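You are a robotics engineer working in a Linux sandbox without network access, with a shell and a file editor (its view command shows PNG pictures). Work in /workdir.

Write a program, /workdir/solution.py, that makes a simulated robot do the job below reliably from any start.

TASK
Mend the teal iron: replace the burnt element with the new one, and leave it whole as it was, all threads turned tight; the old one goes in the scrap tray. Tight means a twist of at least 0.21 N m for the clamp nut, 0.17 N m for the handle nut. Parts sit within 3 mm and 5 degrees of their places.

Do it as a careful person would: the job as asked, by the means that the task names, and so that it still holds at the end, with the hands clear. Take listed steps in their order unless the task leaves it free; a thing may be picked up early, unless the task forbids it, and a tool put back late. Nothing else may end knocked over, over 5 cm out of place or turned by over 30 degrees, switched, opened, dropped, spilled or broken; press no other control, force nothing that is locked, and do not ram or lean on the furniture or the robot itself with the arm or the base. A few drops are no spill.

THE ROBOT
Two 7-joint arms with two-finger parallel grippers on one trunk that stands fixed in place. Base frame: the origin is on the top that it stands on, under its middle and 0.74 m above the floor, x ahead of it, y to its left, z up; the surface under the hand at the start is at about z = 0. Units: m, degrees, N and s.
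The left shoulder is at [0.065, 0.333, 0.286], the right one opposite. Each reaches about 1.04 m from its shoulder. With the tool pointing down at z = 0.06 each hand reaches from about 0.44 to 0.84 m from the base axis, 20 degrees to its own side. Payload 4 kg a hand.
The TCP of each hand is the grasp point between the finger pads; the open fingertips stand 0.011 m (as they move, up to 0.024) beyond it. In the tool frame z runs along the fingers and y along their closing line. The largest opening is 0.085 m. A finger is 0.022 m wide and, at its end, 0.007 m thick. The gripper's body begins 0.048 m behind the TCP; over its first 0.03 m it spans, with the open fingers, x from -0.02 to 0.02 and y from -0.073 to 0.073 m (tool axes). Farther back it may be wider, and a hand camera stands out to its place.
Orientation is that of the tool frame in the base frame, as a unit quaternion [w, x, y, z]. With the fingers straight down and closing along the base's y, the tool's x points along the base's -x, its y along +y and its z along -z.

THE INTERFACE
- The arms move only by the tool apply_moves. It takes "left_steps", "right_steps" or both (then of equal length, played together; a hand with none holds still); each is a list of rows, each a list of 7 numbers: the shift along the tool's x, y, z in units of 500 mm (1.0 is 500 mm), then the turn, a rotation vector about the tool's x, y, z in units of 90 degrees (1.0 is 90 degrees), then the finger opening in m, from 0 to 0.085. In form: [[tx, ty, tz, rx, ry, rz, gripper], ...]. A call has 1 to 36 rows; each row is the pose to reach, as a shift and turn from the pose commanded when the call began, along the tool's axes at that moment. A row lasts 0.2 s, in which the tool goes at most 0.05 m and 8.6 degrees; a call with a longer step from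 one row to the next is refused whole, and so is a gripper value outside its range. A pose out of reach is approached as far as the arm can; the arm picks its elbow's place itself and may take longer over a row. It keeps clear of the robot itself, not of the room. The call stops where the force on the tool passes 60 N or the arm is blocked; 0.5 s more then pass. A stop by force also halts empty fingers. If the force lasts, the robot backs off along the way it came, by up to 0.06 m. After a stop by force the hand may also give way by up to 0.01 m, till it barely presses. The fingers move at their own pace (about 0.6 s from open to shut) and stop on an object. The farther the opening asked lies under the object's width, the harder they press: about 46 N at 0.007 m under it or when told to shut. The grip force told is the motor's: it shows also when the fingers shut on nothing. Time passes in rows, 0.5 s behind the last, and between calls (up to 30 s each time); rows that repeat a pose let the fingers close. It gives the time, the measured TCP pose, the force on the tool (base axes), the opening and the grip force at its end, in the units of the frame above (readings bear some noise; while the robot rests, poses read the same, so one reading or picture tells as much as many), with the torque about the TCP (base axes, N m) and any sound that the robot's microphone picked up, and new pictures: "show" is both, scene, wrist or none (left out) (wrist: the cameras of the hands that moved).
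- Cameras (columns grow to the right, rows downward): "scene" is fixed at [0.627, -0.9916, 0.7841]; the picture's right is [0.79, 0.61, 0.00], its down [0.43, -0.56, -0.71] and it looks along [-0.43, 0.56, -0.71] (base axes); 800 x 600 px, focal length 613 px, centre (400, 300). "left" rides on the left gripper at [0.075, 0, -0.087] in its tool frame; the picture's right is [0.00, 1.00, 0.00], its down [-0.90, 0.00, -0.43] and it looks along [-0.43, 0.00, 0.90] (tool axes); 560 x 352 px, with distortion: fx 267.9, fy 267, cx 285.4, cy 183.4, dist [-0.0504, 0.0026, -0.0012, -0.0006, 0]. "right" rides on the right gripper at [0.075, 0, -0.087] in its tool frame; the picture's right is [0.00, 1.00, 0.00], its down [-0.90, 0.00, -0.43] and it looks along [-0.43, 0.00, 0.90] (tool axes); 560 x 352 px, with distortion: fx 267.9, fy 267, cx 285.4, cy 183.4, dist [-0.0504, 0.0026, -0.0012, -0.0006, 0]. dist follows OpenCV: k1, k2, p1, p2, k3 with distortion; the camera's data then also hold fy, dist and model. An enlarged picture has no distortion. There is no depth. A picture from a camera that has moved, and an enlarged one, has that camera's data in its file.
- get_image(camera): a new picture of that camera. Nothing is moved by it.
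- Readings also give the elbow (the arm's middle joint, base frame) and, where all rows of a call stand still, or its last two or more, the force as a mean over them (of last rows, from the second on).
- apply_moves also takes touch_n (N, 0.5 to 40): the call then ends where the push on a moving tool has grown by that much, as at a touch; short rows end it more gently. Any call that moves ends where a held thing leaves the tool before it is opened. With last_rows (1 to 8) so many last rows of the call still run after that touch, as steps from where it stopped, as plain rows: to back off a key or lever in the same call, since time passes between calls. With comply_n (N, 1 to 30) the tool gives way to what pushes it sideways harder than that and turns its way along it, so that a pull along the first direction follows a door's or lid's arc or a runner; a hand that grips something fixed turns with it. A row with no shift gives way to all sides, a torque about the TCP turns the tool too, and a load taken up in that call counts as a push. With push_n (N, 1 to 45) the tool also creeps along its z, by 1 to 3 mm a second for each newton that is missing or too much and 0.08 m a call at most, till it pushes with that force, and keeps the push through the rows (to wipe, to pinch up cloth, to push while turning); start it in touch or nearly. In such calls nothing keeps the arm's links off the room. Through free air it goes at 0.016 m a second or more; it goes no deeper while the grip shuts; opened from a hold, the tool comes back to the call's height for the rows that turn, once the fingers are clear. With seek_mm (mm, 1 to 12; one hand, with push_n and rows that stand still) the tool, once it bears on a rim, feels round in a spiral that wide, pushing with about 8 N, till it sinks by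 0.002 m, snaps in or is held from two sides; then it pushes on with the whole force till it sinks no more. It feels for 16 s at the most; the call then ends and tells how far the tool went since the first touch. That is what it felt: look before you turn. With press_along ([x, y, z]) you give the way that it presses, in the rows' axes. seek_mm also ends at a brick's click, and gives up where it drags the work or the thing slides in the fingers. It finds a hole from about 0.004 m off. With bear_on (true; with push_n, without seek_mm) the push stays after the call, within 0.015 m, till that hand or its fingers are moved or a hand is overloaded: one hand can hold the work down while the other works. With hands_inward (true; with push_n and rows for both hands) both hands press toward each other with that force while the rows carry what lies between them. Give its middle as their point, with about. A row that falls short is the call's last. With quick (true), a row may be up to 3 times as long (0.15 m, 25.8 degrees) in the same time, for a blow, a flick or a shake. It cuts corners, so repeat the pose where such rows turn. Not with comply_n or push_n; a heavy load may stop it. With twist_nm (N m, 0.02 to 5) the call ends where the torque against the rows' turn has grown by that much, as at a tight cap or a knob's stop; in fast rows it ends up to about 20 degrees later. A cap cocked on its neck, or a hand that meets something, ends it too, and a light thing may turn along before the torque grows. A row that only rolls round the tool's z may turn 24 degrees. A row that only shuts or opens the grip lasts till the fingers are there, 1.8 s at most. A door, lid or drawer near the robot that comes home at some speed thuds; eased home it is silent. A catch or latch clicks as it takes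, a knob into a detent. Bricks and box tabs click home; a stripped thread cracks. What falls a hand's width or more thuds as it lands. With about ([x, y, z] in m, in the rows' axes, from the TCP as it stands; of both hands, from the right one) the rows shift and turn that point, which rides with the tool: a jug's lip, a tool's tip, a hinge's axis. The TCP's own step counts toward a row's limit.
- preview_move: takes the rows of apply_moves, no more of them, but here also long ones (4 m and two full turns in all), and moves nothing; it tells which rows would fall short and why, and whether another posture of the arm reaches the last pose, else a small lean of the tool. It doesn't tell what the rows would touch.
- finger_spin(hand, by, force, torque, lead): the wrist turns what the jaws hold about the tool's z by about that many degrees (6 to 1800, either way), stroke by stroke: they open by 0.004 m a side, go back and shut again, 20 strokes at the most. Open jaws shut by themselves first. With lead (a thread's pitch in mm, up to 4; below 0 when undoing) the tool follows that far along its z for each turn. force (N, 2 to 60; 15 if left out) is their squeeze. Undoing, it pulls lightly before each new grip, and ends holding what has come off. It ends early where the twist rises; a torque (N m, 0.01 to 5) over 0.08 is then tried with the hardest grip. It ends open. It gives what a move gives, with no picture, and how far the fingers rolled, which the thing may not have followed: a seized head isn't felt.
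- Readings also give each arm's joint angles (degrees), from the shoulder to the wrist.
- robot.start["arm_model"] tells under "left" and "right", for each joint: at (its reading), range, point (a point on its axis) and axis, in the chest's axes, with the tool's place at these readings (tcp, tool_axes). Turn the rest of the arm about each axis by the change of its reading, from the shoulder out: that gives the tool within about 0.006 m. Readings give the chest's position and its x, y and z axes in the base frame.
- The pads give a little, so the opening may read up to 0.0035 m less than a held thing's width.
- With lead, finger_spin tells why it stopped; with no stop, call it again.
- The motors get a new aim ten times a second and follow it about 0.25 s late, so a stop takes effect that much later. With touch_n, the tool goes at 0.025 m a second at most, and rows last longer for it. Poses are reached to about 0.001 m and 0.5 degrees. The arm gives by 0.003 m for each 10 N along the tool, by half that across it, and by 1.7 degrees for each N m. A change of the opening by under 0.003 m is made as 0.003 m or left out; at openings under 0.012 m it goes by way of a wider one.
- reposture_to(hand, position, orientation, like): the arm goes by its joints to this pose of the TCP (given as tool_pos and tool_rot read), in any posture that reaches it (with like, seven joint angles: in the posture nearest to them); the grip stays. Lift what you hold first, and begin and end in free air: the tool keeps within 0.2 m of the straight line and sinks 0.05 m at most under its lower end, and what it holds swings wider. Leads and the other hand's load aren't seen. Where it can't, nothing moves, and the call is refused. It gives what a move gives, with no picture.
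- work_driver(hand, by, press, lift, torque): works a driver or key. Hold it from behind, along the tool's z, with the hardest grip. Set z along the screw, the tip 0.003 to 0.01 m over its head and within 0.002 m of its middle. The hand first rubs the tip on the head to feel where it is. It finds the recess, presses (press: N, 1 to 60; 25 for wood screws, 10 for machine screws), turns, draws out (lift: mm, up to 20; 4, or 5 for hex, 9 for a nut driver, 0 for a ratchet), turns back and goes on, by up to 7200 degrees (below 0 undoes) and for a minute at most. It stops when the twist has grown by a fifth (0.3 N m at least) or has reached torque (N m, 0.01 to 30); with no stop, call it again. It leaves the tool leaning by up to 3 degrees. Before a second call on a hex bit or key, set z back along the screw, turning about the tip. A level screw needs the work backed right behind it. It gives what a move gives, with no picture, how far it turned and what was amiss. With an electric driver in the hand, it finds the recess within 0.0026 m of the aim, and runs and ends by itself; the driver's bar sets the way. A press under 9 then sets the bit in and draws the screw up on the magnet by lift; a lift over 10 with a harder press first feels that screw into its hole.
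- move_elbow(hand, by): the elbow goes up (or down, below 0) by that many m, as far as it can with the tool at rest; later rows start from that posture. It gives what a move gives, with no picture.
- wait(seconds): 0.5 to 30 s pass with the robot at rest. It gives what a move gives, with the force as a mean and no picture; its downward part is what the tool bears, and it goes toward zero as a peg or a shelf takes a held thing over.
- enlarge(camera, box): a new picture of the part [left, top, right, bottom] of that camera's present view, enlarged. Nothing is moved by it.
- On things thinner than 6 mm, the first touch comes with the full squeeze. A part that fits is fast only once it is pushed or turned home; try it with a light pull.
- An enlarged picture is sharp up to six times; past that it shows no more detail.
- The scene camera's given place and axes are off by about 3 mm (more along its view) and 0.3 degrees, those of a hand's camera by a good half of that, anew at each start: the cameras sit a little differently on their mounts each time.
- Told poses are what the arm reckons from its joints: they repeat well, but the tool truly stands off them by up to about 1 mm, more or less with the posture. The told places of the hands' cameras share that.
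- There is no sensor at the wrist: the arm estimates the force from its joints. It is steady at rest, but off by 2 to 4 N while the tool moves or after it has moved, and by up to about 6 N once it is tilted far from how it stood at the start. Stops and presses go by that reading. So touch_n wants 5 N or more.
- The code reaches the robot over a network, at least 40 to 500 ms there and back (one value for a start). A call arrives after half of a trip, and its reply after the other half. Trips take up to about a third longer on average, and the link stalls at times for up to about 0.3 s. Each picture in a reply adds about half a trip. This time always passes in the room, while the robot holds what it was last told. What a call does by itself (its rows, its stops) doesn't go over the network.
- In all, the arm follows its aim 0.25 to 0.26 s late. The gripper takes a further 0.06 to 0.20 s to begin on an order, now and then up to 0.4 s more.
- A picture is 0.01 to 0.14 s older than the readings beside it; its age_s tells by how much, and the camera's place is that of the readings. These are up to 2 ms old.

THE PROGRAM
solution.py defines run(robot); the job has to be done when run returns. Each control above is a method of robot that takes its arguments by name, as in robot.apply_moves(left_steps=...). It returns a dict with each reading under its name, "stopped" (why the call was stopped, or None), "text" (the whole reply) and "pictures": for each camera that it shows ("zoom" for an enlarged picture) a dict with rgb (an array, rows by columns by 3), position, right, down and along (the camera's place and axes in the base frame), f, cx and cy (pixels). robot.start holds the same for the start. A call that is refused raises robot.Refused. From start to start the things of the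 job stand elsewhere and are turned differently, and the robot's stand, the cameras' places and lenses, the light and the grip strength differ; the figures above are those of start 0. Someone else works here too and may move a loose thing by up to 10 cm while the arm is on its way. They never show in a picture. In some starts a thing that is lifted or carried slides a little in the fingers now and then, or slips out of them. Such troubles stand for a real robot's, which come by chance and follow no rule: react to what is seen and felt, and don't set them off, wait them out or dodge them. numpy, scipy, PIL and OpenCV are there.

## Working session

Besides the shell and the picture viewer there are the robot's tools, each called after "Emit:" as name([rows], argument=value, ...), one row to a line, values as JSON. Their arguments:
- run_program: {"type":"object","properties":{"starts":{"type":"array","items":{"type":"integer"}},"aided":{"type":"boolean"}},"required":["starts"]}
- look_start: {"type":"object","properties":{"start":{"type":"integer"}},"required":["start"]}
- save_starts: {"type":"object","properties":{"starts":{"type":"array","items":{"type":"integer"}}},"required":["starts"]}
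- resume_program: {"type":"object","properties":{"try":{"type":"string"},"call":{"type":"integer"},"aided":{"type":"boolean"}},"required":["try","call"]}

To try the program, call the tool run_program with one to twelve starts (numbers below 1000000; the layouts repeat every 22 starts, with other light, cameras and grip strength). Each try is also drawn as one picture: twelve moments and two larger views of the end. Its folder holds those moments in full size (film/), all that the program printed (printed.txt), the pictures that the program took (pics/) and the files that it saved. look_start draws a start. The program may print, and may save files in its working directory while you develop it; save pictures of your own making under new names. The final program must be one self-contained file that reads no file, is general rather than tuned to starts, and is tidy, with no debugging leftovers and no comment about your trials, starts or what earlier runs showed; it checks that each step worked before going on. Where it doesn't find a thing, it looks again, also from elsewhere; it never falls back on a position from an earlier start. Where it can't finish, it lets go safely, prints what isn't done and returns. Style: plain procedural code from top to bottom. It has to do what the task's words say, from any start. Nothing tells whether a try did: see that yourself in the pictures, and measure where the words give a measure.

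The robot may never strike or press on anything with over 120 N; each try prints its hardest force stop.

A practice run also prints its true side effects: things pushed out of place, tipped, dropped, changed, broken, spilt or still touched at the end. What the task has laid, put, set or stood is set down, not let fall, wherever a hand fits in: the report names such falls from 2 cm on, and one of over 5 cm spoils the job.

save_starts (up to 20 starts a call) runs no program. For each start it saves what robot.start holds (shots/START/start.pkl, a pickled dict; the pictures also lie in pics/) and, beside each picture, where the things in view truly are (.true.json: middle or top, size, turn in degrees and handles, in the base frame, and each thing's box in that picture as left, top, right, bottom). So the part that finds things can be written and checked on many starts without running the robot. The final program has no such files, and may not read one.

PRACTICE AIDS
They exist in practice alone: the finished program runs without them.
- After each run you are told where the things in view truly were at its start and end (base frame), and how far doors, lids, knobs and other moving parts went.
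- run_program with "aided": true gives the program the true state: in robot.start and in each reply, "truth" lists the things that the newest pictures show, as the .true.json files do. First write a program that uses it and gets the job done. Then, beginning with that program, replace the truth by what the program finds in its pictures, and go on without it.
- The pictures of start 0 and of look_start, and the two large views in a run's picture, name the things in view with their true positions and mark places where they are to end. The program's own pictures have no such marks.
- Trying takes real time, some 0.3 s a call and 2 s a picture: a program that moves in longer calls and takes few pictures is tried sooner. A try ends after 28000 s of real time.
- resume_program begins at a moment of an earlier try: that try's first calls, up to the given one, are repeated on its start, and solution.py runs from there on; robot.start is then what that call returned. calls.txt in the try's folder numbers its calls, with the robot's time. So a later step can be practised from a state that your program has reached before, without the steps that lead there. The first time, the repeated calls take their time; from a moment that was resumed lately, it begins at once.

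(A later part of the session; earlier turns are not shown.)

```bash
cd /workdir && cat src/c_plan.py
```

```text
# ---------------------------------------------------------------- planning

def joints(hand):
    return np.radians(NOW[hand + '_joint angles'])


def arm_balls(hand, q):
    """The arm from the upper arm to the gripper as balls: their middles for many postures, and their radii."""
    T, points, _ = forward(hand, q)
    shoulder, elbow, wrist = points[:, 1], points[:, 3], points[:, 5]
    middles = np.r_[np.linspace(shoulder, elbow, 9)[3:], np.linspace(elbow, wrist, 8)[1:],
                    np.linspace(wrist, T[:, :3, 3] - 0.135 * T[:, :3, 2], 6)[1:]]
    return middles.transpose(1, 0, 2), np.r_[[0.049] * 5, 0.068, [0.043] * 6, 0.056, [0.04] * 5]


def column(hand):
    return np.linspace(ARM[hand]['points'][0, :3] * [1, 1, 0], ARM[hand]['shoulder'], 15)


def obstacles(hand, but=(), other=None):
    """What a hand has to keep off, as points with a radius each; other: the other arm's posture and opening."""
    far = OTHER[hand]
    q, opening = other or (ARM[far]['rest'], WIDE)
    middles, radii = arm_balls(far, q[None])
    boxes = hand_boxes(opening)
    gripper = np.r_[corners(boxes).reshape(-1, 3), boxes.mean(1)]
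    groups = [(middles[0], radii + np.r_[[0.02] * 15, 0.017, 0.012, 0.006]), (moved(forward(far, q[None])[0][0], gripper), 0.01),
              (column(far), 0.064), (column(hand), 0.064), (TRUNK, 0.015)]
    for name, T in PLACE.items():
        if name not in but:
            groups.append((moved(T, SKIN[name]), MARGIN.get(name, 0.001 if name in FITTED else 0.006)))
    return (np.concatenate([points for points, _ in groups]).astype(np.float32),
            np.concatenate([np.broadcast_to(radius, len(points)) for points, radius in groups]).astype(np.float32))


def boxes_clear(T, boxes, cloud):
    """For each pose T, whether the boxes that ride on it keep off the bench top and the obstacles."""
    low, high = boxes[:, 0], boxes[:, 1]
    middle, half = (low.min(0) + high.max(0)) / 2, (high.max(0) - low.min(0)) / 2
    points, radii = cloud
    clear = T[:, 2, 3] + np.minimum(T[:, None, 2, :3] * low, T[:, None, 2, :3] * high).sum(2).min(1) > 0.001
    centres = moved(T, middle[None])[:, 0].astype(np.float32)
    reach = np.linalg.norm(half) + radii
    near = (points ** 2).sum(1) - 2 * centres @ points.T + (centres ** 2).sum(1)[:, None] < reach ** 2
    for k in np.flatnonzero(clear):
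        local, radius = (points[near[k]] - T[k, :3, 3]) @ T[k, :3, :3], radii[near[k]]
        close = (np.abs(local - middle) < half + radius[:, None]).all(1)
        outside = np.maximum(np.maximum(low - local[close, None], local[close, None] - high), 0)
        clear[k] = ((outside ** 2).sum(2).min(1) > radius[close] ** 2).all()
    return clear


def arm_clear(hand, q, cloud, spare=0.):
    middles, sizes = arm_balls(hand, q)
    sizes = sizes + spare * (np.arange(len(sizes)) < 14)
    points, radii = cloud
    high = points[:, 2] + radii > (middles[..., 2] - sizes).min()
    gaps = np.linalg.norm(middles[:, :, None].astype(np.float32) - points[high], axis=-1) - radii[high]
    return (gaps > sizes[:, None]).all() and (middles[..., 2] > sizes).all()


def divided(paths, step=0.02, turn=12):
    """Paths of key poses, all cut into the same short steps."""
    pieces = [paths[:, :1]]
    for a, b in zip(paths.transpose(1, 0, 2), paths.transpose(1, 0, 2)[1:]):
        count = max(np.linalg.norm((b - a)[:, :3], axis=1).max() / step, np.abs(b - a)[:, 3:].max() / turn)
        pieces.append(np.linspace(a, b, int(count) + 2, axis=1)[:, 1:])
    return np.concatenate(pieces, 1)


def first_clear(hand, paths, opening, cloud, start=None, also=None):
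    """The number of the first path that the arm can follow without touching, and the posture to begin it in."""
    paths = np.asarray(paths, float)
    if not len(paths):
        return None
    boxes, backward = hand_boxes(opening), NOW['backward'] and start is None
    swings = np.array([0, -25, 25, -50, 50]) + 25 * NOW['jitter'] if start is None else [0]
    hopeful = np.flatnonzero(within_reach(hand, matrices(paths)).all(1))[:600]
    for batch in np.array_split(hopeful, [8, 40, 120, 240, 360, 480]):
        if not len(batch):
            break
        T = matrices(divided(paths[batch])[:, ::-1 if backward else 1])
        q = postures(hand, T[:, 0], swings) if start is None else np.tile(start, (len(T), 1))
        sound, track = np.ones(len(q), bool), []
        for goals in np.repeat(T, len(swings), axis=0).transpose(1, 0, 2, 3):
            q, miss = inverse(hand, goals, q, 2)
            sound &= (miss < 0.004) & within_limits(hand, q)
            track.append(q)
        tracks = np.stack(track, 1).reshape(len(T), len(swings), -1, 7)
        for number, poses, ways, fine in zip(batch, T, tracks, sound.reshape(len(T), -1)):
            if fine.any() and (also is None or also(number)) and boxes_clear(poses, boxes, cloud).all():
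                for way in sorted(ways[fine], key=lambda way: np.abs(way[:, 2]).max()):
                    if arm_clear(hand, way[::2], cloud) and (start is not None or arm_clear(hand, way[[0, -1]], cloud, 0.012)):
                        return number, way[-1 if backward else 0]
    return None


def joint_line_clear(hand, a, b, cloud):
    """Whether the arm can go straight in its joints from a to b."""
    q = np.linspace(a, b, int(np.abs(b - a).max() / 0.06) + 4)[1:-1]
    T, points, _ = forward(hand, q)
    upper_arm = np.linspace(points[:, 1], points[:, 3], 6, axis=1)
    T[:, 2, 3] -= 0.015 * np.sin(np.linspace(0, np.pi, len(T))) ** 2
    return (arm_clear(hand, q[::2], cloud) and np.linalg.norm(upper_arm - moved(T, np.array([[0, 0, -0.05]])), axis=2).min() > 0.13
            and boxes_clear(T, hand_boxes(ARM[hand]['opening']), cloud).all())


def eased(hand, cloud):
    """The obstacles with no wider margins than the arm has from them now."""
    points, radii = cloud
    middles, sizes = arm_balls(hand, joints(hand)[None])
    low, high = hand_boxes(ARM[hand]['opening']).transpose(1, 0, 2)
    local = moved(np.linalg.inv(forward(hand, joints(hand)[None])[0][0]), points)[:, None]
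    gaps = np.c_[np.linalg.norm(points[:, None] - middles, axis=2) - sizes,
                 np.linalg.norm(np.maximum(np.maximum(low - local, local - high), 0), axis=2)].min(1)
    return points[gaps > 0.003], np.minimum(radii, gaps - 0.003)[gaps > 0.003].astype(np.float32)


def plan_travel(hand, goal, cloud):
    """Postures that lead through free air to the goal: two trees of them are grown till they meet."""
    start = joints(hand)
    if joint_line_clear(hand, start, goal, cloud):
        return [goal]
    trees = [[[start]], [[goal]]]
    for count in range(1500):
        mine, theirs = trees[count % 2], trees[1 - count % 2]
        branch = mine[RANDOM.integers(len(mine))]
        q = branch[-1] + RANDOM.uniform(0.1, 0.5) * RANDOM.normal([0, -0.5, 0, -0.2, 0, 0, 0], [0.6, 0.3, 0.6, 0.4, 0.7, 0.5, 0.9])
        if within_limits(hand, q) and joint_line_clear(hand, branch[-1], q, cloud):
            mine.append(branch + [q])
            nearest = min(theirs, key=lambda way: np.abs(way[-1] - q).sum())
            if joint_line_clear(hand, q, nearest[-1], cloud):
                way = (mine[-1] + nearest[::-1])[::1 if count % 2 == 0 else -1]
                for k in range(len(way) - 2, 0, -1):
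                    if joint_line_clear(hand, way[k - 1], way[k + 1], cloud):
                        del way[k]
                return way[1:]
    raise Trouble('no free way for the %s arm' % hand)


def rest_posture(hand):
    """A posture with the hand high up, away from the iron, the wall and the other arm's way to the iron."""
    bearings = np.radians(np.arange(-80, 50, 10))
    q = np.zeros((len(bearings), 7)) + np.radians([0, 0, 0, 55, 0, 100, 0])
    q[:, 0] = ARM[hand]['side'] * bearings
    tools = forward(hand, q)[0][:, :3, 3]
    local = moved(np.linalg.inv(PLACE['jig']), tools)
    way = np.linspace(ARM[OTHER[hand]]['shoulder'], PLACE['jig'][:3, 3] + [0.15, 0, 0], 20)
    room = np.minimum(np.hypot(0.8 * local[:, 0], local[:, 1]), 1.6 * cKDTree(way[:, :2]).query(tools[:, :2])[0])
    return q[np.argmax(np.minimum(room, 0.6) - 5 * np.maximum(local[:, 1] - 0.22, 0))]


def by_reach(point):
    """The hands, with the one first that reaches a point best."""
    return sorted(HANDS, key=lambda hand: abs(np.linalg.norm((point - ARM[hand]['shoulder'])[:2]) - 0.47))


def grips(name, by_studs=False):
    """The ways to grip a part, and what each costs; no finger fits between an element's block and the stud."""
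    if name in ROUND:
        ways = itertools.product(np.arange(0, 360, 30) + 30 * NOW['jitter'], (0, 6, -6, 14, -14, 24, -24), [0])
    elif 'element' in name:
        leans = np.array([12, 18, 24, 30, 37, 44, 52, 0, -13, -26]) + 6 * NOW['jitter']
        ways = [(spin, way * lean, 0) for spin, way in ((0, 1), (180, -1)) for lean in leans]
        ways += [] if by_studs else itertools.product((90, 270), (0, 14, -14, 28, -28, 42), [0])
    else:
        tilt = 1.5 if name == 'handle' else 3
        ways = itertools.product((0, 180), np.array([0, 5, -5, 12, -12, 20, -20, 30, -30]) + 6 * NOW['jitter'], (0, tilt, -tilt))
    ways = list(ways)
    return (np.array([gripping(name, *way) for way in ways]),
            np.array([abs(lean) / 8 + 0.3 * (lean < 0) + 2.5 * (tilt != 0) + 5 * ('element' in name and spin % 180 != 0)
                      for spin, lean, tilt in ways]))


def persistently(plan, *args):
    """What a planner gives; where it finds nothing, it tries the grips and postures that lie in between."""
    for NOW['jitter'], NOW['backward'] in ((0, False), (0, True), (0.5, False), (-0.25, True), (0.25, False)):
        route = plan(*args)
        if route:
            break
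    NOW['jitter'], NOW['backward'] = 0, False
    return route


def over_iron(name, T):
    return np.linalg.norm((T - PLACE['sole'] @ SEAT[name])[:2, 3]) < 0.008 and T[2, 3] > 0.01


def can_grip(hand, name, T, cloud):
    """Whether the hand can come down to each of the poses T, with its fingers open for that part."""
    fine = within_reach(hand, T) & within_reach(hand, matrices(hovering(numbers(T))))
    for height in (0, 0.03, 0.06):
        fine[fine] = boxes_clear(pose(z=height) @ T[fine], hand_boxes(GRIP[name][3]), cloud)
    return fine


def plan_carry(hand, name, goals, helper=None, hold=None):
    """A clear route that takes a part up, across and down to one of the goals; given a hold, from where it is held.

    The route's key poses are: above the part, at it, lifted, half way, over the goal, at it, and above it."""
    cloud, told = obstacles(hand, [name]), ARM[hand]['told']
    if hold is None:
        start = PLACE[name]
        holds, costs = grips(name, name in FITTED or over_iron(name, goals[0]))
        fine = can_grip(hand, name, start @ holds, obstacles(hand, [name], helper))
        holds, costs = holds[fine], costs[fine] + np.abs(wrapped(numbers(start @ holds[fine])[:, 3] - told[3])) / 150
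        if name == 'knob' and name in FITTED:
            # A stretched arm has little strength left to pull with, so its wrist should lean toward the shoulder.
            wrists = (start @ holds @ pose(z=-WRIST))[:, :2, 3]
            costs += 45 * np.maximum(np.linalg.norm(wrists - ARM[hand]['shoulder'][:2], axis=1) - 0.52, 0)
    else:
        start, holds, costs = matrices(told) @ np.linalg.inv(hold), hold[None], np.zeros(1)
    if name in PITCH or name == 'knob' and not over_iron(name, goals[0]):
        goals = [pose(*goal[:3, 3], numbers(start)[3] + spin) for goal in goals for spin in (0, 45, -45, 90, -90, 150, -150)]
    goals = np.array(goals)
    grip_of, goal_of = np.nonzero(can_grip(hand, name, (goals @ holds[:, None]).reshape(-1, 4, 4), cloud).reshape(-1, len(goals)))
    if not len(grip_of):
        return None
    top = SPINDLE_TOP if name in ('knob', 'clamp nut') else STUD_TOP
    lowest = np.array([max(top + 0.014 if over_iron(name, T) else T[2, 3] + 0.035 for T in (start, goal)) for goal in goals])
    pair, long_way, extra, bulge = np.array(list(itertools.product(
        range(len(grip_of)), (0, 1), (0, 0.06, 0.12), (0, 0.04, -0.04, 0.1, -0.1)))).T
    grip_of, goal_of = grip_of[pair.astype(int)], goal_of[pair.astype(int)]
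    a = numbers(start @ holds[grip_of], told)
    b = numbers(goals[goal_of] @ holds[grip_of], a)
    b[:, 3] -= long_way * np.copysign(360, b[:, 3] - a[:, 3])
    lifted = raised(a, lowest[goal_of] + extra - start[2, 3])
    over = raised(b, lowest[goal_of] + extra - goals[goal_of, 2, 3])
    aside = (b - a)[:, [1, 0]] * [-1, 1]
    half_way = (lifted + over) / 2
    half_way[:, :2] += bulge[:, None] * aside / (np.linalg.norm(aside, axis=1)[:, None] + 1e-6)
    paths = np.stack([hovering(a), a, lifted, half_way, over, b, hovering(b)], 1)
    turn = np.abs(b[:, 3] - a[:, 3])
    costs = costs[grip_of] + turn / 70 + 30 * extra + 15 * np.abs(bulge)
    order = [k for k in np.argsort(costs) if turn[k] < 275]
    body = np.array([[[*outline.min(0), bottom], [*outline.max(0), top]] for outline, bottom, top in SOLIDS[name]])

    def part_clear(number):
        T = matrices(divided(paths[order[number], None, 2:5])[0]) @ np.linalg.inv(holds[grip_of[order[number]]])
        on_bench = moved(np.linalg.inv(PLACE['jig']), T[:, :3, 3])[:, 1].min() > BENCH_EDGE
        return on_bench and boxes_clear(T, body + [[-0.004], [0.004]], cloud).all()

    if hold is None:
        found = first_clear(hand, paths[order], GRIP[name][3], cloud, also=part_clear)
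    else:
        found = first_clear(hand, paths[order, 1:], GRIP[name][3], cloud, joints(hand), part_clear)
    if not found:
        return None
    k = order[found[0]]
    return dict(hand=hand, posture=found[1], keys=paths[k], hold=holds[grip_of[k]], goal=goals[goal_of[k]], cost=costs[k])


def plan_move(name, goals):
    """The better hand's route that brings a part to one of the goals."""
    routes = []
    for handicap, hand in enumerate(by_reach(PLACE['sole'][:3, 3])):
        if not routes or routes[0]['cost'] > 2:
            route = plan_carry(hand, name, goals)
            if route:
                routes.append(dict(route, cost=route['cost'] + handicap))
    return min(routes, key=lambda route: route['cost'], default=None)


def free_spots(name, yaws):
    """Free places on the bench for a part, and what each costs."""
    taken = [moved(T, SKIN[other]) for other, T in [*PLACE.items(), *SPOT.items()] if other != name and T[2, 3] < 0.04]
    taken += [moved(PLACE['tray'], at_height(filling(SOLIDS['tray'][0][0], 0.015), 0)), TRUNK]
    taken += [at_height(filling(disc(0.056, *column(hand)[0, :2]), 0.015), 0) for hand in HANDS]
    taken.append(moved(PLACE['leaflet'], at_height(filling(slab(-0.21, 0.21, 0.2, v=0.11), 0.02), 0)))
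    tree = cKDTree(np.concatenate(taken)[:, :2])
    along, _, _, opening = GRIP[name]
    fingers = disc(opening / 2 + 0.004)[::4] if name in ROUND else slab(along - 0.011, along + 0.011, opening / 2)[::10]
    room = at_height(np.concatenate([spaced(outline, 0.015)[0] for outline, _, _ in SOLIDS[name]] + [fingers]), 0)
    grid = np.array([(u, v, 0, yaw, 0, 0) for u in np.arange(-0.34, 0.34, 0.01)
                     for v in np.arange(BENCH_EDGE + 0.03, 0.36, 0.01) for yaw in yaws])
    grid = grid[tree.query((PLACE['jig'] @ matrices(grid))[:, :2, 3])[0] > 0.02]
    spots = PLACE['jig'] @ matrices(grid)
    gap = tree.query(moved(spots, room)[..., :2], distance_upper_bound=0.04)[0].min(1)
    edge = moved(matrices(grid), room)[..., 1].min(1) - BENCH_EDGE
    posts = cKDTree([[0, 0]] + [column(hand)[0, :2] for hand in HANDS]).query(spots[:, :2, 3])[0]
    in_line = np.abs(grid[:, 1]) < 0.06
    cost = (np.hypot(grid[:, 0], grid[:, 1]) - 4 * np.minimum(gap, 0.03) - 2 * np.minimum(edge, 0.06)
            - 3 * np.minimum(posts, 0.13) + 0.06 * in_line + np.abs(wrapped(grid[:, 3])) / 1500)
    if WANTED and 'element' not in name:
        cost += 0.3 * (cKDTree(WANTED).query(moved(spots, room)[..., :2], distance_upper_bound=0.02)[0].min(1) < 0.015)
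    kept = np.zeros(len(spots), bool)
    if name in SPOT:
        kept = (np.abs(spots - SPOT[name]) * [0.05 * (name not in ROUND), 0, 0, 1]).max((1, 2)) < 0.005
    free = (gap > np.where(kept, 0.004, 0.009)) & (edge > -0.022)
    spots, cost = spots[free], (cost - kept)[free]
    if name == 'plate':
        on_hood = (SPOT if 'hood' in FITTED else PLACE)['hood'] @ pose(-0.008, z=SOLIDS['hood'][1][2])
        spots, cost = np.r_[spots, [on_hood]], np.r_[cost, -0.2]
    return spots, cost


def plan_parking(name, hands=None, helper=None):
    """A route to a free spot for a part: to the one kept for it, if that is still free."""
    spots, cost = free_spots(name, (0,) if name in ROUND else range(0, 360, 30))
    for hand in hands or by_reach(PLACE[name][:3, 3]):
        holds, costs = grips(name)
        fine = can_grip(hand, name, PLACE[name] @ holds, obstacles(hand, [name], helper))
        T = spots[:, None] @ holds[fine]
        reached = within_reach(hand, T, 0.004) & within_reach(hand, pose(z=0.14) @ T, 0.004)
        total = cost + np.where(reached, costs[fine] / 10, np.inf).min(1, initial=np.inf)
        left, routes = [k for k in np.argsort(total) if total[k] < np.inf], []
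        for _ in range(15):
            if left and all(total[left[0]] + 0.1 < route['cost'] for route in routes):
                route = plan_carry(hand, name, [spots[left[0]]], helper)
                if route:
                    routes.append(dict(route, cost=cost[left[0]] + route['cost'] / 10))
                left = [k for k in left if np.abs((spots[k] - spots[left[0]]) * [0.04, 0.04, 0, 1]).max() > 0.025]
        if routes:
            return min(routes, key=lambda route: route['cost'])
    return None


def without(names, plan, *args):
    """What a planner gives once those parts are off the iron."""
    away = {name: PLACE.pop(name) for name in names if name in FITTED}
    route = plan(*args)
    PLACE.update(away)
    return route


def plan_staging(name, goals):
    """A route to a spot from which a hand can bring a part to one of the goals, once the iron is open for it."""
    spots, cost = free_spots(name, (0,) if name in ROUND else range(0, 360, 20))
    now, above = PLACE[name], list(SEAT)[:list(SEAT).index(name)]
    first, second = grips(name, name in FITTED)[0], grips(name, over_iron(name, goals[0]))[0]
    clouds = {hand: obstacles(hand, [name]) for hand in HANDS}
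    legs = [{hand: first[can_grip(hand, name, now @ first, clouds[hand])] for hand in HANDS},
            {hand: second[np.any([can_grip(hand, name, goal @ second, without(above, obstacles, hand, [name]))
                                  for goal in goals], 0)] for hand in HANDS}]
    for leg in legs:
        cost[~np.any([within_reach(hand, spots[:, None] @ leg[hand], 0.005).any(1) for hand in HANDS], 0)] = np.inf
    left, tries = [k for k in np.argsort(cost) if cost[k] < np.inf], 0
    while left and tries < 30:
        spot = spots[left[0]]
        left = [k for k in left if np.abs(spots[k] - spot).max() > 0.015]
        if all(any(can_grip(hand, name, spot @ leg[hand], clouds[hand]).any() for hand in HANDS) for leg in legs):
            tries += 1
            PLACE[name] = spot
            onward = without(above, plan_move, name, goals)
            PLACE[name] = now
            route = onward and plan_move(name, [spot])
            if route:
                return route
    return None


def tray_goals():
    return [PLACE['tray'] @ pose(z=TRAY_FLOOR, yaw=yaw) @ pose(-0.002) for yaw in (0, 180)]


def keep_spots():
    """Share out the bench before anything is laid on it: room for the elements' ways, then the largest part first."""
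    order = list(SEAT)
    for name, goals in (('burnt element', tray_goals()), ('new element', [PLACE['sole'] @ SEAT['new element']])):
        route = without(order[:order.index(name)], plan_move, name, goals)
        if route:
            boxes = hand_boxes(GRIP[name][3])
            hand = moved(matrices(route['keys'][[1, 5]]), np.r_[corners(boxes).reshape(-1, 3), boxes.mean(1)]).reshape(-1, 3)
            WANTED.extend(hand[hand[:, 2] < 0.07, :2])
    for name in ('hood', 'plate', 'handle', 'knob', 'clamp nut', 'front nut', 'rear nut'):
        route = without(order[:order.index(name)], persistently, plan_parking, name)
        if not route:
            raise Trouble('no spot to lay the %s' % name)
        SPOT[name] = route['goal']


def round_nut(name, spins, lean):
    """The tool's poses as it grips a nut from those sides."""
    turns = np.outer(spins, [0, 0, 0, 1, 0, 0])
    return numbers(pose(*PLACE[name][:3, 3]) @ matrices(turns) @ gripping(name, 0, lean), turns + [0, 0, 0, 0, 0, 180])


def plan_strokes(name, way):
    """The longest clear stroke for turning a nut that way (1 undoes)."""
    opening, best = GRIP[name][3], None
    for handicap, hand in enumerate(by_reach(PLACE[name][:3, 3])):
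        cloud, options = obstacles(hand, [name]), []
        for lean in (0, 4, -4, 9, -9, 15, -15, 24, -24):
            spins = numbers(PLACE['sole'])[3] + way * np.arange(0, 360, 10) + 10 * NOW['jitter']
            T = matrices(round_nut(name, spins, lean))
            free = within_reach(hand, T) & boxes_clear(T, hand_boxes(opening), cloud)
            for first, count in itertools.product(range(36), (14, 12, 10, 8, 6, 4)):
                cost = 0.3 * handicap + 10 / count + abs(lean) / 30 + 0.2 * (lean != 0)
                if free[(first + np.arange(count + 1)) % 36].all() and (not best or cost < best['cost']):
                    options.append(dict(hand=hand, cost=cost, lean=lean, spins=spins[first] + way * np.linspace(0, 10 * count, 13)))
        options.sort(key=lambda option: option['cost'])
        paths = [round_nut(name, option['spins'], option['lean']) for option in options]
        found = first_clear(hand, [[hovering(path[0]), *path] for path in paths], opening, cloud)
        if found:
            best = dict(options[found[0]], posture=found[1], keys=[hovering(paths[found[0]][0])])
    return best


def plan_knob():
    """A way for one hand to press on the hood, and a route for the other to take the knob meanwhile."""
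    deck, plinth = SOLIDS['hood'][0][2], SOLIDS['hood'][1][2]
    for hand in sorted(HANDS, key=lambda hand: np.linalg.norm(ARM[hand]['shoulder'] - PLACE['knob'][:3, 3])):
        helper, alone = OTHER[hand], plan_parking('knob', [hand])
        if not alone:
            continue
        points, radii = obstacles(helper)
        pulling = inverse(hand, matrices([alone['keys'][1]]), alone['posture'][None], 10)[0]
        middles, sizes = arm_balls(hand, np.r_[[alone['posture']], pulling])
        cloud = np.r_[points, middles[0], middles[1]].astype(np.float32), np.r_[radii, sizes, sizes]
        for spots, opening in (([(0.038, 0, plinth), (-0.038, 0, plinth)], 0.024),
                               ([(u, v, plinth) for u in (0.034, -0.034) for v in (0.013, -0.013)], 0),
                               ([(u, v, deck) for u in (0.022, -0.022) for v in (0.034, -0.034)], 0)):
            options = []
            for lean, (u, v, z), yaw in itertools.product((-45, 55, 45, 62, -36), spots, range(0, 360, 10)):
                if opening == 0 or yaw % 180 == 0:
                    tip = PLACE['hood'] @ pose(u, v, z + 0.004, yaw, -lean, 180)
                    touch = tip @ pose(0.011 * np.sign(lean), 0, -finger_end(opening))
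                    options.append([numbers(touch @ pose(z=-0.09)), numbers(touch)])
            for _ in range(4):
                found = first_clear(helper, options, opening, cloud)
                if not found:
                    break
                keys, options = options[found[0]], options[found[0] + 1:]
                pressing = inverse(helper, matrices([keys[1]]), found[1][None], 10)[0][0]
                route = plan_parking('knob', [hand], (pressing, opening))
                if route and arm_clear(hand, route['posture'][None], obstacles(hand, other=(pressing, opening))):
                    return dict(route, helper=dict(hand=helper, keys=keys, opening=opening, posture=found[1]))
    return None


def plan_view(point, distance, hands=None):
    """A hand, a pose and a posture from which its camera looks down at a point."""
    for hand in hands or by_reach(point):
        options = []
        for yaw, slant in itertools.product(range(0, 360, 30), (15, 0, 30, 42)):
            camera = pose(*point, yaw, slant, 180) @ pose(z=-distance)
            six = numbers(camera @ pose(pitch=25.5) @ pose(-0.075, 0, 0.087))
            options.append((abs(slant - 12) / 20 + abs(wrapped(yaw - ARM[hand]['told'][3])) / 120, [six]))
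        options = [keys for _, keys in sorted(options, key=lambda option: option[0])]
        points, radii = obstacles(hand)
        found = first_clear(hand, options, WIDE, (points, radii + 0.015))
        if found:
            return dict(hand=hand, keys=options[found[0]], posture=found[1])
    return None
```

```bash
cd /workdir && cat src/d_move.py src/f_job.py
```

```text
# ---------------------------------------------------------------- moving

def command(control, **arguments):
    """Call one of the robot's controls and keep its readings."""
    reply = getattr(NOW['robot'], control)(**arguments)
    NOW.update(reply)
    return reply


def tool(hand):
    T = np.eye(4)
    T[:3, :3], T[:3, 3] = Rotation.from_quat(np.roll(NOW[hand + '_tool_rot'], -1)).as_matrix(), NOW[hand + '_tool_pos']
    return T


def follow_hand(hand):
    PLACE[ARM[hand]['part']] = tool(hand) @ np.linalg.inv(ARM[hand]['hold'])


def play(hand, keys, opening=None, **options):
    """Send the poses as rows; tell whether the touch, twist or push that the options ask for ended them."""
    arm = ARM[hand]
    openings = np.broadcast_to(arm['opening'] if opening is None else opening, len(keys))
    for first in range(0, len(keys), 36):
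        batch, before = np.array(keys[first:first + 36]), arm['told']
        T = np.linalg.inv(matrices(before)) @ matrices(batch)
        rows = np.c_[T[:, :3, 3] / 0.5, Rotation.from_matrix(T[:, :3, :3]).as_rotvec(degrees=True) / 90,
                     openings[first:first + 36]]
        reply = command('apply_moves', **{hand + '_steps': rows.tolist()}, **options)
        short = 'out of reach' in reply['text']
        arm.update(told=batch[-1], opening=rows[-1, 6])
        if "row's line" in reply['text']:
            way = batch[-1] - before
            arm['told'] = before + way * ((NOW[hand + '_tool_pos'] - before[:3]) @ way[:3]) / (way[:3] @ way[:3] + 1e-12)
        elif reply['stopped'] or short or 'push_n' in options:
            arm['told'] = numbers(tool(hand), batch[len(batch) // 2])
        empty = NOW[hand + '_gripper_width'] < 0.008 or NOW[hand + '_grasp_force'] < 12
        if arm['hold'] is not None and (empty or 'left the tool' in reply['text']):
            follow_hand(hand)
            arm['hold'] = None
            raise Dropped('the %s has slipped out of the fingers' % arm['part'])
        if 'left the tool' in reply['text'] and not options:
            return glide(hand, keys[-1:], opening=openings[-1])
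        if short or reply['stopped'] and not options:
            raise Trouble('the %s hand was stopped: %s' % (hand, reply['stopped'] or 'out of reach'))
        if reply['stopped']:
            return True
    return False


def glide(hand, keys, step=0.025, turn=7, opening=None, **options):
    return play(hand, divided(np.array([[ARM[hand]['told'], *keys]]), step, turn)[0, 1:], opening, **options)


def set_fingers(hand, opening):
    play(hand, [ARM[hand]['told']], opening)


def feel(hand, goal, step=0.02, force=6, near=0.):
    """Go toward a pose till the hand meets something, and give the way that is left.

    Farther off than near, a touch counts only if it is felt twice at the same place."""
    left = np.inf
    while glide(hand, [goal], step, touch_n=force):
        before, left = left, np.linalg.norm((goal - ARM[hand]['told'])[:3])
        if left < near or before - left < 0.0015:
            return left
    return 0.


def push(hand, force, **options):
    """Press straight down with that force."""
    down = matrices(ARM[hand]['told'])[2, :3] * -1
    play(hand, [ARM[hand]['told']] * 5, push_n=force, press_along=down.tolist(), **options)


def swing(hand, goal, halvings=2):
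    """Go straight in the joints to a posture; a long way goes in halves."""
    start, T = joints(hand), forward(hand, goal[None])[0][0]
    try:
        reply = command('reposture_to', hand=hand, position=T[:3, 3].tolist(), like=np.degrees(goal).tolist(),
                        orientation=np.roll(Rotation.from_matrix(T[:3, :3]).as_quat(), 1).tolist())
    except NOW['robot'].Refused as refusal:
        if not halvings:
            raise Trouble('the %s arm finds no way: %s' % (hand, refusal))
        swing(hand, (start + goal) / 2, halvings - 1)
        return swing(hand, goal, halvings - 1)
    ARM[hand]['told'] = numbers(tool(hand) if reply['stopped'] else T)
    if reply['stopped']:
        raise Trouble('the %s arm was stopped: %s' % (hand, reply['stopped']))


def travel(hand, posture):
    """Go to a posture through free air, planning anew wherever the arm has left the planned way."""
    far, way = OTHER[hand], [posture] if np.abs(joints(hand) - posture).max() > 0.03 else []
    for _ in range(20):
        if not way:
            return
        cloud = eased(hand, obstacles(hand, other=(joints(far), ARM[far]['opening'])))
        if not joint_line_clear(hand, joints(hand), way[0], cloud):
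            way = plan_travel(hand, posture, cloud)
        swing(hand, way.pop(0))
    raise Trouble('the %s arm does not get there' % hand)


def rest(hand):
    if np.abs(joints(hand) - ARM[hand]['rest']).max() > 0.2:
        travel(hand, ARM[hand]['rest'])


def begin(route, opening, alone=True):
    """Bring a hand to the first pose of its route, with the other one out of the way."""
    hand = route['hand']
    if alone:
        rest(OTHER[hand])
    travel(hand, route['posture'])
    ARM[hand]['told'] = numbers(matrices(ARM[hand]['told']), route['keys'][0])
    glide(hand, route['keys'][:1], opening=opening)

# ---------------------------------------------------------------- handling the parts

def seat(name):
    """Where a part comes to rest on the iron: a nut does so on top of its thread."""
    return PLACE['sole'] @ SEAT[name] @ pose(z=TURNS * PITCH.get(name, 0))


def apart(A, B):
    """How far the ends of a part at A are from those of one at B."""
    ends = np.array([[0.06, 0, 0], [-0.06, 0, 0], [0, 0, 0.03]])
    return np.linalg.norm(moved(A, ends) - moved(B, ends), axis=1).max()


def come_clear(hand):
    """Take the empty hand straight up."""
    told = ARM[hand]['told']
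    if told[2] < 0.165:
        glide(hand, [hovering(told)], 0.02)


def come_down(hand, goal):
    glide(hand, [raised(goal, ARM[hand]['told'][2] - goal[2])])
    if feel(hand, goal) > 0.001:
        raise Trouble('the %s hand met something on its way down' % hand)


def check_grip(name, hand):
    widths = (GRIP[name][2], 0.016) if 'element' in name else (GRIP[name][2],)
    if min(abs(NOW[hand + '_gripper_width'] - width) for width in widths) > 0.004:
        raise Trouble('the fingers did not close on the %s' % name)


def grasp(name, hand):
    set_fingers(hand, 0)
    check_grip(name, hand)


def release(name, hand):
    follow_hand(hand)
    ARM[hand]['hold'] = None
    set_fingers(hand, GRIP[name][3])


def approach(name, route, alone=True):
    """Look at a part from above and come down round it; tell whether it still lay where the route begins."""
    hand, keys, before = route['hand'], route['keys'], PLACE[name]
    begin(route, GRIP[name][3], alone)
    if not sighted(name, hand):
        locate(name)
    if apart(before, PLACE[name]) > 0.005:
        return False
    grip = numbers(PLACE[name] @ route['hold'], keys[1])
    keys[:3] += grip - keys[1]
    come_down(hand, grip)
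    return True


def take(name, route):
    grasp(name, route['hand'])
    ARM[route['hand']].update(hold=route['hold'], part=name)


def lift(name, route):
    if feel(route['hand'], route['keys'][2], force=10) > 0.002:
        raise Stuck('the %s does not come up' % name)
    FITTED.discard(name)


def part_plate(route):
    """Take the plate off the burnt element, which clings to it unless the fingertips bear on it."""
    hand, keys = route['hand'], route['keys']
    feel(hand, raised(keys[1], -0.009), 0.002, 5, near=0.009)
    take('plate', route)
    lower = tool(hand)[2, 3] - keys[1][2]
    keys[:] = raised(keys, lower)
    ARM[hand]['hold'] = route['hold'] = pose(z=lower) @ route['hold']
    glide(hand, [raised(keys[1], 0.022)])
    if element_sticks(hand):
        lay_down('plate', hand, keys[1])
        raise Trouble('the burnt element clings to the plate')
    lift('plate', route)


def lay_down(name, hand, goal):
    """Lower a part till it touches, and let go of it there."""
    left = feel(hand, raised(goal, 0.008)) or feel(hand, raised(goal, -0.008), 0.002, near=0.012)
    if not 0 < left < 0.014:
        raise Trouble('the %s found no rest where it should' % name)
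    release(name, hand)


def slide_on(name, hand, goal):
    """Lower a part along the studs or the spindle till it is home, and let go of it there."""
    for seek in (2, 4, 0):
        feel(hand, raised(goal, -0.005), 0.003, near=0.008)
        if ARM[hand]['told'][2] - goal[2] < (0.0055 if name == 'knob' else 0.003):
            release(name, hand)
            FITTED.add(name)
            return
        if seek:
            push(hand, 8, seek_mm=seek)
            goal = np.r_[ARM[hand]['told'][:2], goal[2:]]
    raise Trouble('the %s does not go home' % name)


def press_knob(hand):
    """Press the knob home with the shut fingers."""
    told = ARM[hand]['told']
    top = pose(*PLACE['knob'][:2, 3], SEAT['knob'][2, 3] + SOLIDS['knob'][0][2], *told[3:])
    goal = numbers(top @ pose(0.011 * np.clip(-told[4] / 5, -1, 1), z=-finger_end(0)), told)
    glide(hand, [raised(told, 0.028), raised(goal, 0.012)])
    set_fingers(hand, 0)
    for _ in range(3):
        feel(hand, raised(goal, -0.004), 0.002, near=0.01)
        before = tool(hand)[2, 3]
        push(hand, 45)
        home = 'snap' in NOW['text'] or 0.0012 < before - tool(hand)[2, 3] < 0.005 or before < goal[2] + 0.0005
        glide(hand, [raised(goal, 0.012)])
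        if home:
            return set_fingers(hand, GRIP['knob'][3])
    raise Trouble('the knob does not snap home')


def deliver(name, route, target):
    """Carry a lifted part to the end of its route and leave it there."""
    hand, keys = route['hand'], route['keys']
    glide(hand, keys[3:5])
    ARM[hand]['hold'] = hold = held_as(name, hand)
    follow_hand(hand)
    fitting = over_iron(name, route['goal'])
    if fitting and apart(np.linalg.inv(hold), np.linalg.inv(route['hold'])) > 0.004:
        raise Trouble('the %s has slid in the fingers' % name)
    if target == 'tray':
        before = PLACE['tray']
        if not sighted('tray', hand) or apart(before, PLACE['tray']) > 0.005:
            raise Trouble('the tray is not where it was')
    if fitting:
        home = seat(name)
        home[:3, :3] = route['goal'][:3, :3] if name in PITCH else home[:3, :3]
        goal = numbers(home @ hold, keys[5])
        glide(hand, [raised(goal, keys[4][2] - keys[5][2])] * 3)
        slide_on(name, hand, goal)
        if name == 'knob':
            press_knob(hand)
    else:
        lay_down(name, hand, keys[5])
    glide(hand, [raised(ARM[hand]['told'], keys[6][2] - ARM[hand]['told'][2])], 0.02)
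    if not sighted(name, hand):
        locate(name)
    if fitting or over_iron(name, matrices(keys[1]) @ np.linalg.inv(hold)):
        sighted('sole', hand)


def free_hands():
    """After trouble: lay down what is still held, and take both hands up."""
    for hand in HANDS:
        hold, name = ARM[hand]['hold'], ARM[hand]['part']
        if hold is not None:
            follow_hand(hand)
            if name in FITTED:
                feel(hand, raised(ARM[hand]['told'], -0.14), 0.003)
            else:
                spots, cost = free_spots(name, (0,) if name in ROUND else range(0, 360, 30))
                routes = (plan_carry(hand, name, [spots[k]], hold=hold) for k in np.argsort(cost)[:400:8])
                route = next(filter(None, routes), None)
                if route:
                    feel(hand, route['keys'][2], force=10)
                    glide(hand, route['keys'][3:5])
                feel(hand, raised(ARM[hand]['told'], -0.3), 0.004)
            release(name, hand)
        elif ARM[hand]['opening'] == 0:
            set_fingers(hand, min(WIDE, NOW[hand + '_gripper_width'] + 0.012))
        come_clear(hand)


def plan_route(name, target):
    if target == 'bench':
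        return persistently(plan_knob) if name == 'knob' and name in FITTED else persistently(plan_parking, name)
    goals = tray_goals() if target == 'tray' else [seat(name)]
    return persistently(plan_move, name, goals) or plan_staging(name, goals)


def arrived(name, target):
    if target == 'tray':
        local = moved(np.linalg.inv(PLACE['tray']) @ PLACE[name], SKIN[name])
        return (np.abs(local).max(0) < [0.104, 0.054, 0.03]).all()
    return (name in FITTED) == (target == 'iron')


def bring(name, target):
    """Bring a part to the bench, the tray or the iron, however many goes that takes."""
    for _ in range(12):
        if arrived(name, target):
            return
        route = plan_route(name, target)
        if not route:
            raise Trouble('no way to bring the %s to the %s' % (name, target))
        hand = route['hand']
        try:
            if target == 'iron' and NOW['sole seen by'] != hand:
                locate('sole', [hand])
            if target == 'tray':
                before = PLACE['tray']
                locate('tray')
                if apart(before, PLACE['tray']) > 0.004:
                    continue
            if 'helper' in route:
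                pull_knob(route)
            elif not approach(name, route):
                continue
            elif name == 'plate' and 'burnt element' in FITTED and name in FITTED:
                part_plate(route)
            else:
                take(name, route)
                lift(name, route)
            deliver(name, route, target)
        except Trouble as trouble:
            print(trouble)
            free_hands()
            locate(name)
            if isinstance(trouble, Stuck) and name in PITCH:
                undo(name, 2)
    raise Trouble('the %s is not on the %s' % (name, target))


def pull_knob(route):
    """Pull the knob off its spindle while the other hand holds the iron down by its hood."""
    hand, helper = route['hand'], route['helper']
    far = helper['hand']
    begin(helper, helper['opening'])
    glide(far, helper['keys'][1:], 0.015)
    try:
        if not feel(far, raised(helper['keys'][1], -0.012), 0.002, near=0.012):
            raise Trouble('the %s hand did not find the hood' % far)
        push(far, 45, bear_on=True)
        if not approach('knob', route, alone=False):
            raise Trouble('the knob is not where it was')
        take('knob', route)
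        for force in (36, 8):
            if not glide(hand, [raised(route['keys'][1], 0.035)], 0.002, touch_n=force):
                break
        lift('knob', route)
    finally:
        glide(far, helper['keys'][::-1], 0.015)
    rest(far)


# ---------------------------------------------------------------- threads

def come_to_nut(name, way):
    """Plan the strokes for a nut, and grip it ready for the first."""
    strokes = persistently(plan_strokes, name, way)
    if not strokes:
        raise Trouble('no room to turn the %s' % name)
    hand = strokes['hand']
    begin(strokes, GRIP[name][3])
    if not sighted(name, hand):
        raise Trouble('the %s is not where it was' % name)
    come_down(hand, round_nut(name, strokes['spins'][:1], strokes['lean'])[0])
    grasp(name, hand)
    return strokes


def leave_nut(name, hand):
    set_fingers(hand, GRIP[name][3])
    come_clear(hand)
    sighted('sole', hand)


def regrip(name, strokes, step):
    """Let go of the nut, roll back at the same pace to where the strokes begin, and grip it again."""
    hand, lean, first = strokes['hand'], strokes['lean'], strokes['spins'][0]
    told = ARM[hand]['told']
    way_back = np.linspace(told[3], first, int(abs(told[3] - first) / step) + 2)
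    back = list(round_nut(name, way_back, lean))
    play(hand, [told, *back, back[-1]], [GRIP[name][3]] * (len(back) + 1) + [0])
    check_grip(name, hand)


def stroke(name, strokes, press=0., **options):
    """Turn the gripped nut, following its thread; give the turns made and whether the twist ended them."""
    hand, lean, (first, last) = strokes['hand'], strokes['lean'], strokes['spins'][[0, -1]]
    step = 8 if lean else 15.5 if options else 23.5
    spins = np.linspace(first, last, int(abs(last - first) / step) + 2)
    height = PLACE[name][2, 3] - SEAT[name][2, 3]
    rise = np.clip(height + PITCH[name] * (spins - first) / 360, 0, (TURNS + 0.3) * PITCH[name]) - height
    keys = round_nut(name, spins, lean) + np.outer(rise - press * (spins != first), [0, 0, 1, 0, 0, 0])
    stopped = play(hand, keys[1:], **options)
    at = int(np.argmin(np.abs(spins - ARM[hand]['told'][3])))
    PLACE[name] = pose(z=rise[at]) @ PLACE[name]
    regrip(name, strokes, step)
    return abs(spins[at] - first) / 360, stopped


def room_for_stroke(name, strokes):
    """Whether the arm, whose elbow wanders from stroke to stroke, can make one more."""
    hand = strokes['hand']
    path = round_nut(name, np.r_[strokes['spins'], strokes['spins'][-2::-1]], strokes['lean'])
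    return (abs(joints(hand)[2]) < 1.2
            and first_clear(hand, [path], GRIP[name][3], obstacles(hand, [name]), joints(hand)) is not None)


def undo(name, turns):
    while turns > 0:
        strokes = come_to_nut(name, 1)
        turns -= stroke(name, strokes)[0]
        while turns > 0 and room_for_stroke(name, strokes):
            turns -= stroke(name, strokes)[0]
        leave_nut(name, strokes['hand'])


def tighten(name):
    """Run a nut down till three strokes in a row end at a twist well above the one asked for."""
    turns, stops = 0, 0
    while stops < 3 and turns < 2 * TURNS:
        strokes, room = come_to_nut(name, -1), True
        while stops < 3 and turns < 2 * TURNS and room:
            made, stopped = stroke(name, strokes, 0.0008 * (turns < 1.2), twist_nm=0.3 if turns < TURNS + 2 else 0.25)
            turns, stops = turns + made, stops + 1 if stopped else 0
            room = room_for_stroke(name, strokes)
        leave_nut(name, strokes['hand'])
    if stops < 3 or turns < TURNS - 1.5:
        raise Trouble('the %s does not %s' % (name, 'get tight' if stops < 3 else 'run down its thread'))
    PLACE[name] = pose(*PLACE[name][:2, 3], SEAT[name][2, 3])


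# ---------------------------------------------------------------- the job

def make_room():
    """Lay the new element where a hand can take it to the iron, and keep a spot for each part."""
    goals = [PLACE['sole'] @ SEAT['new element']]
    if not without(SEAT, plan_move, 'new element', goals):
        route = plan_staging('new element', goals)
        if route and approach('new element', route):
            take('new element', route)
            lift('new element', route)
            deliver('new element', route, 'bench')
    keep_spots()


def run(robot):
    NOW.update(robot.start, robot=robot, jitter=0, backward=False)
    for hand in HANDS:
        ARM[hand] = dict(read_arm(robot.start, hand), told=numbers(tool(hand)), opening=WIDE, hold=None, part=None)
    parts = list(SEAT)[:7]
    left = ['take the %s off' % name for name in parts] + ['scrap the burnt element']
    left += ['fit the %s' % name for name in ['new element'] + parts[::-1]]
    try:
        survey()
        make_room()
        for name in parts:
            if name in PITCH:
                undo(name, TURNS + 1)
            bring(name, 'bench')
            left.pop(0)
        bring('burnt element', 'tray')
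        left.pop(0)
        for name in ['new element'] + parts[::-1]:
            bring(name, 'iron')
            if name in PITCH:
                tighten(name)
            left.pop(0)
        for hand in HANDS:
            rest(hand)
        print('The iron is mended.')
    except (Trouble, robot.Refused) as trouble:
        print('Stopped, as %s. Not done: %s.' % (trouble, '; '.join(left)))
        free_hands()
```

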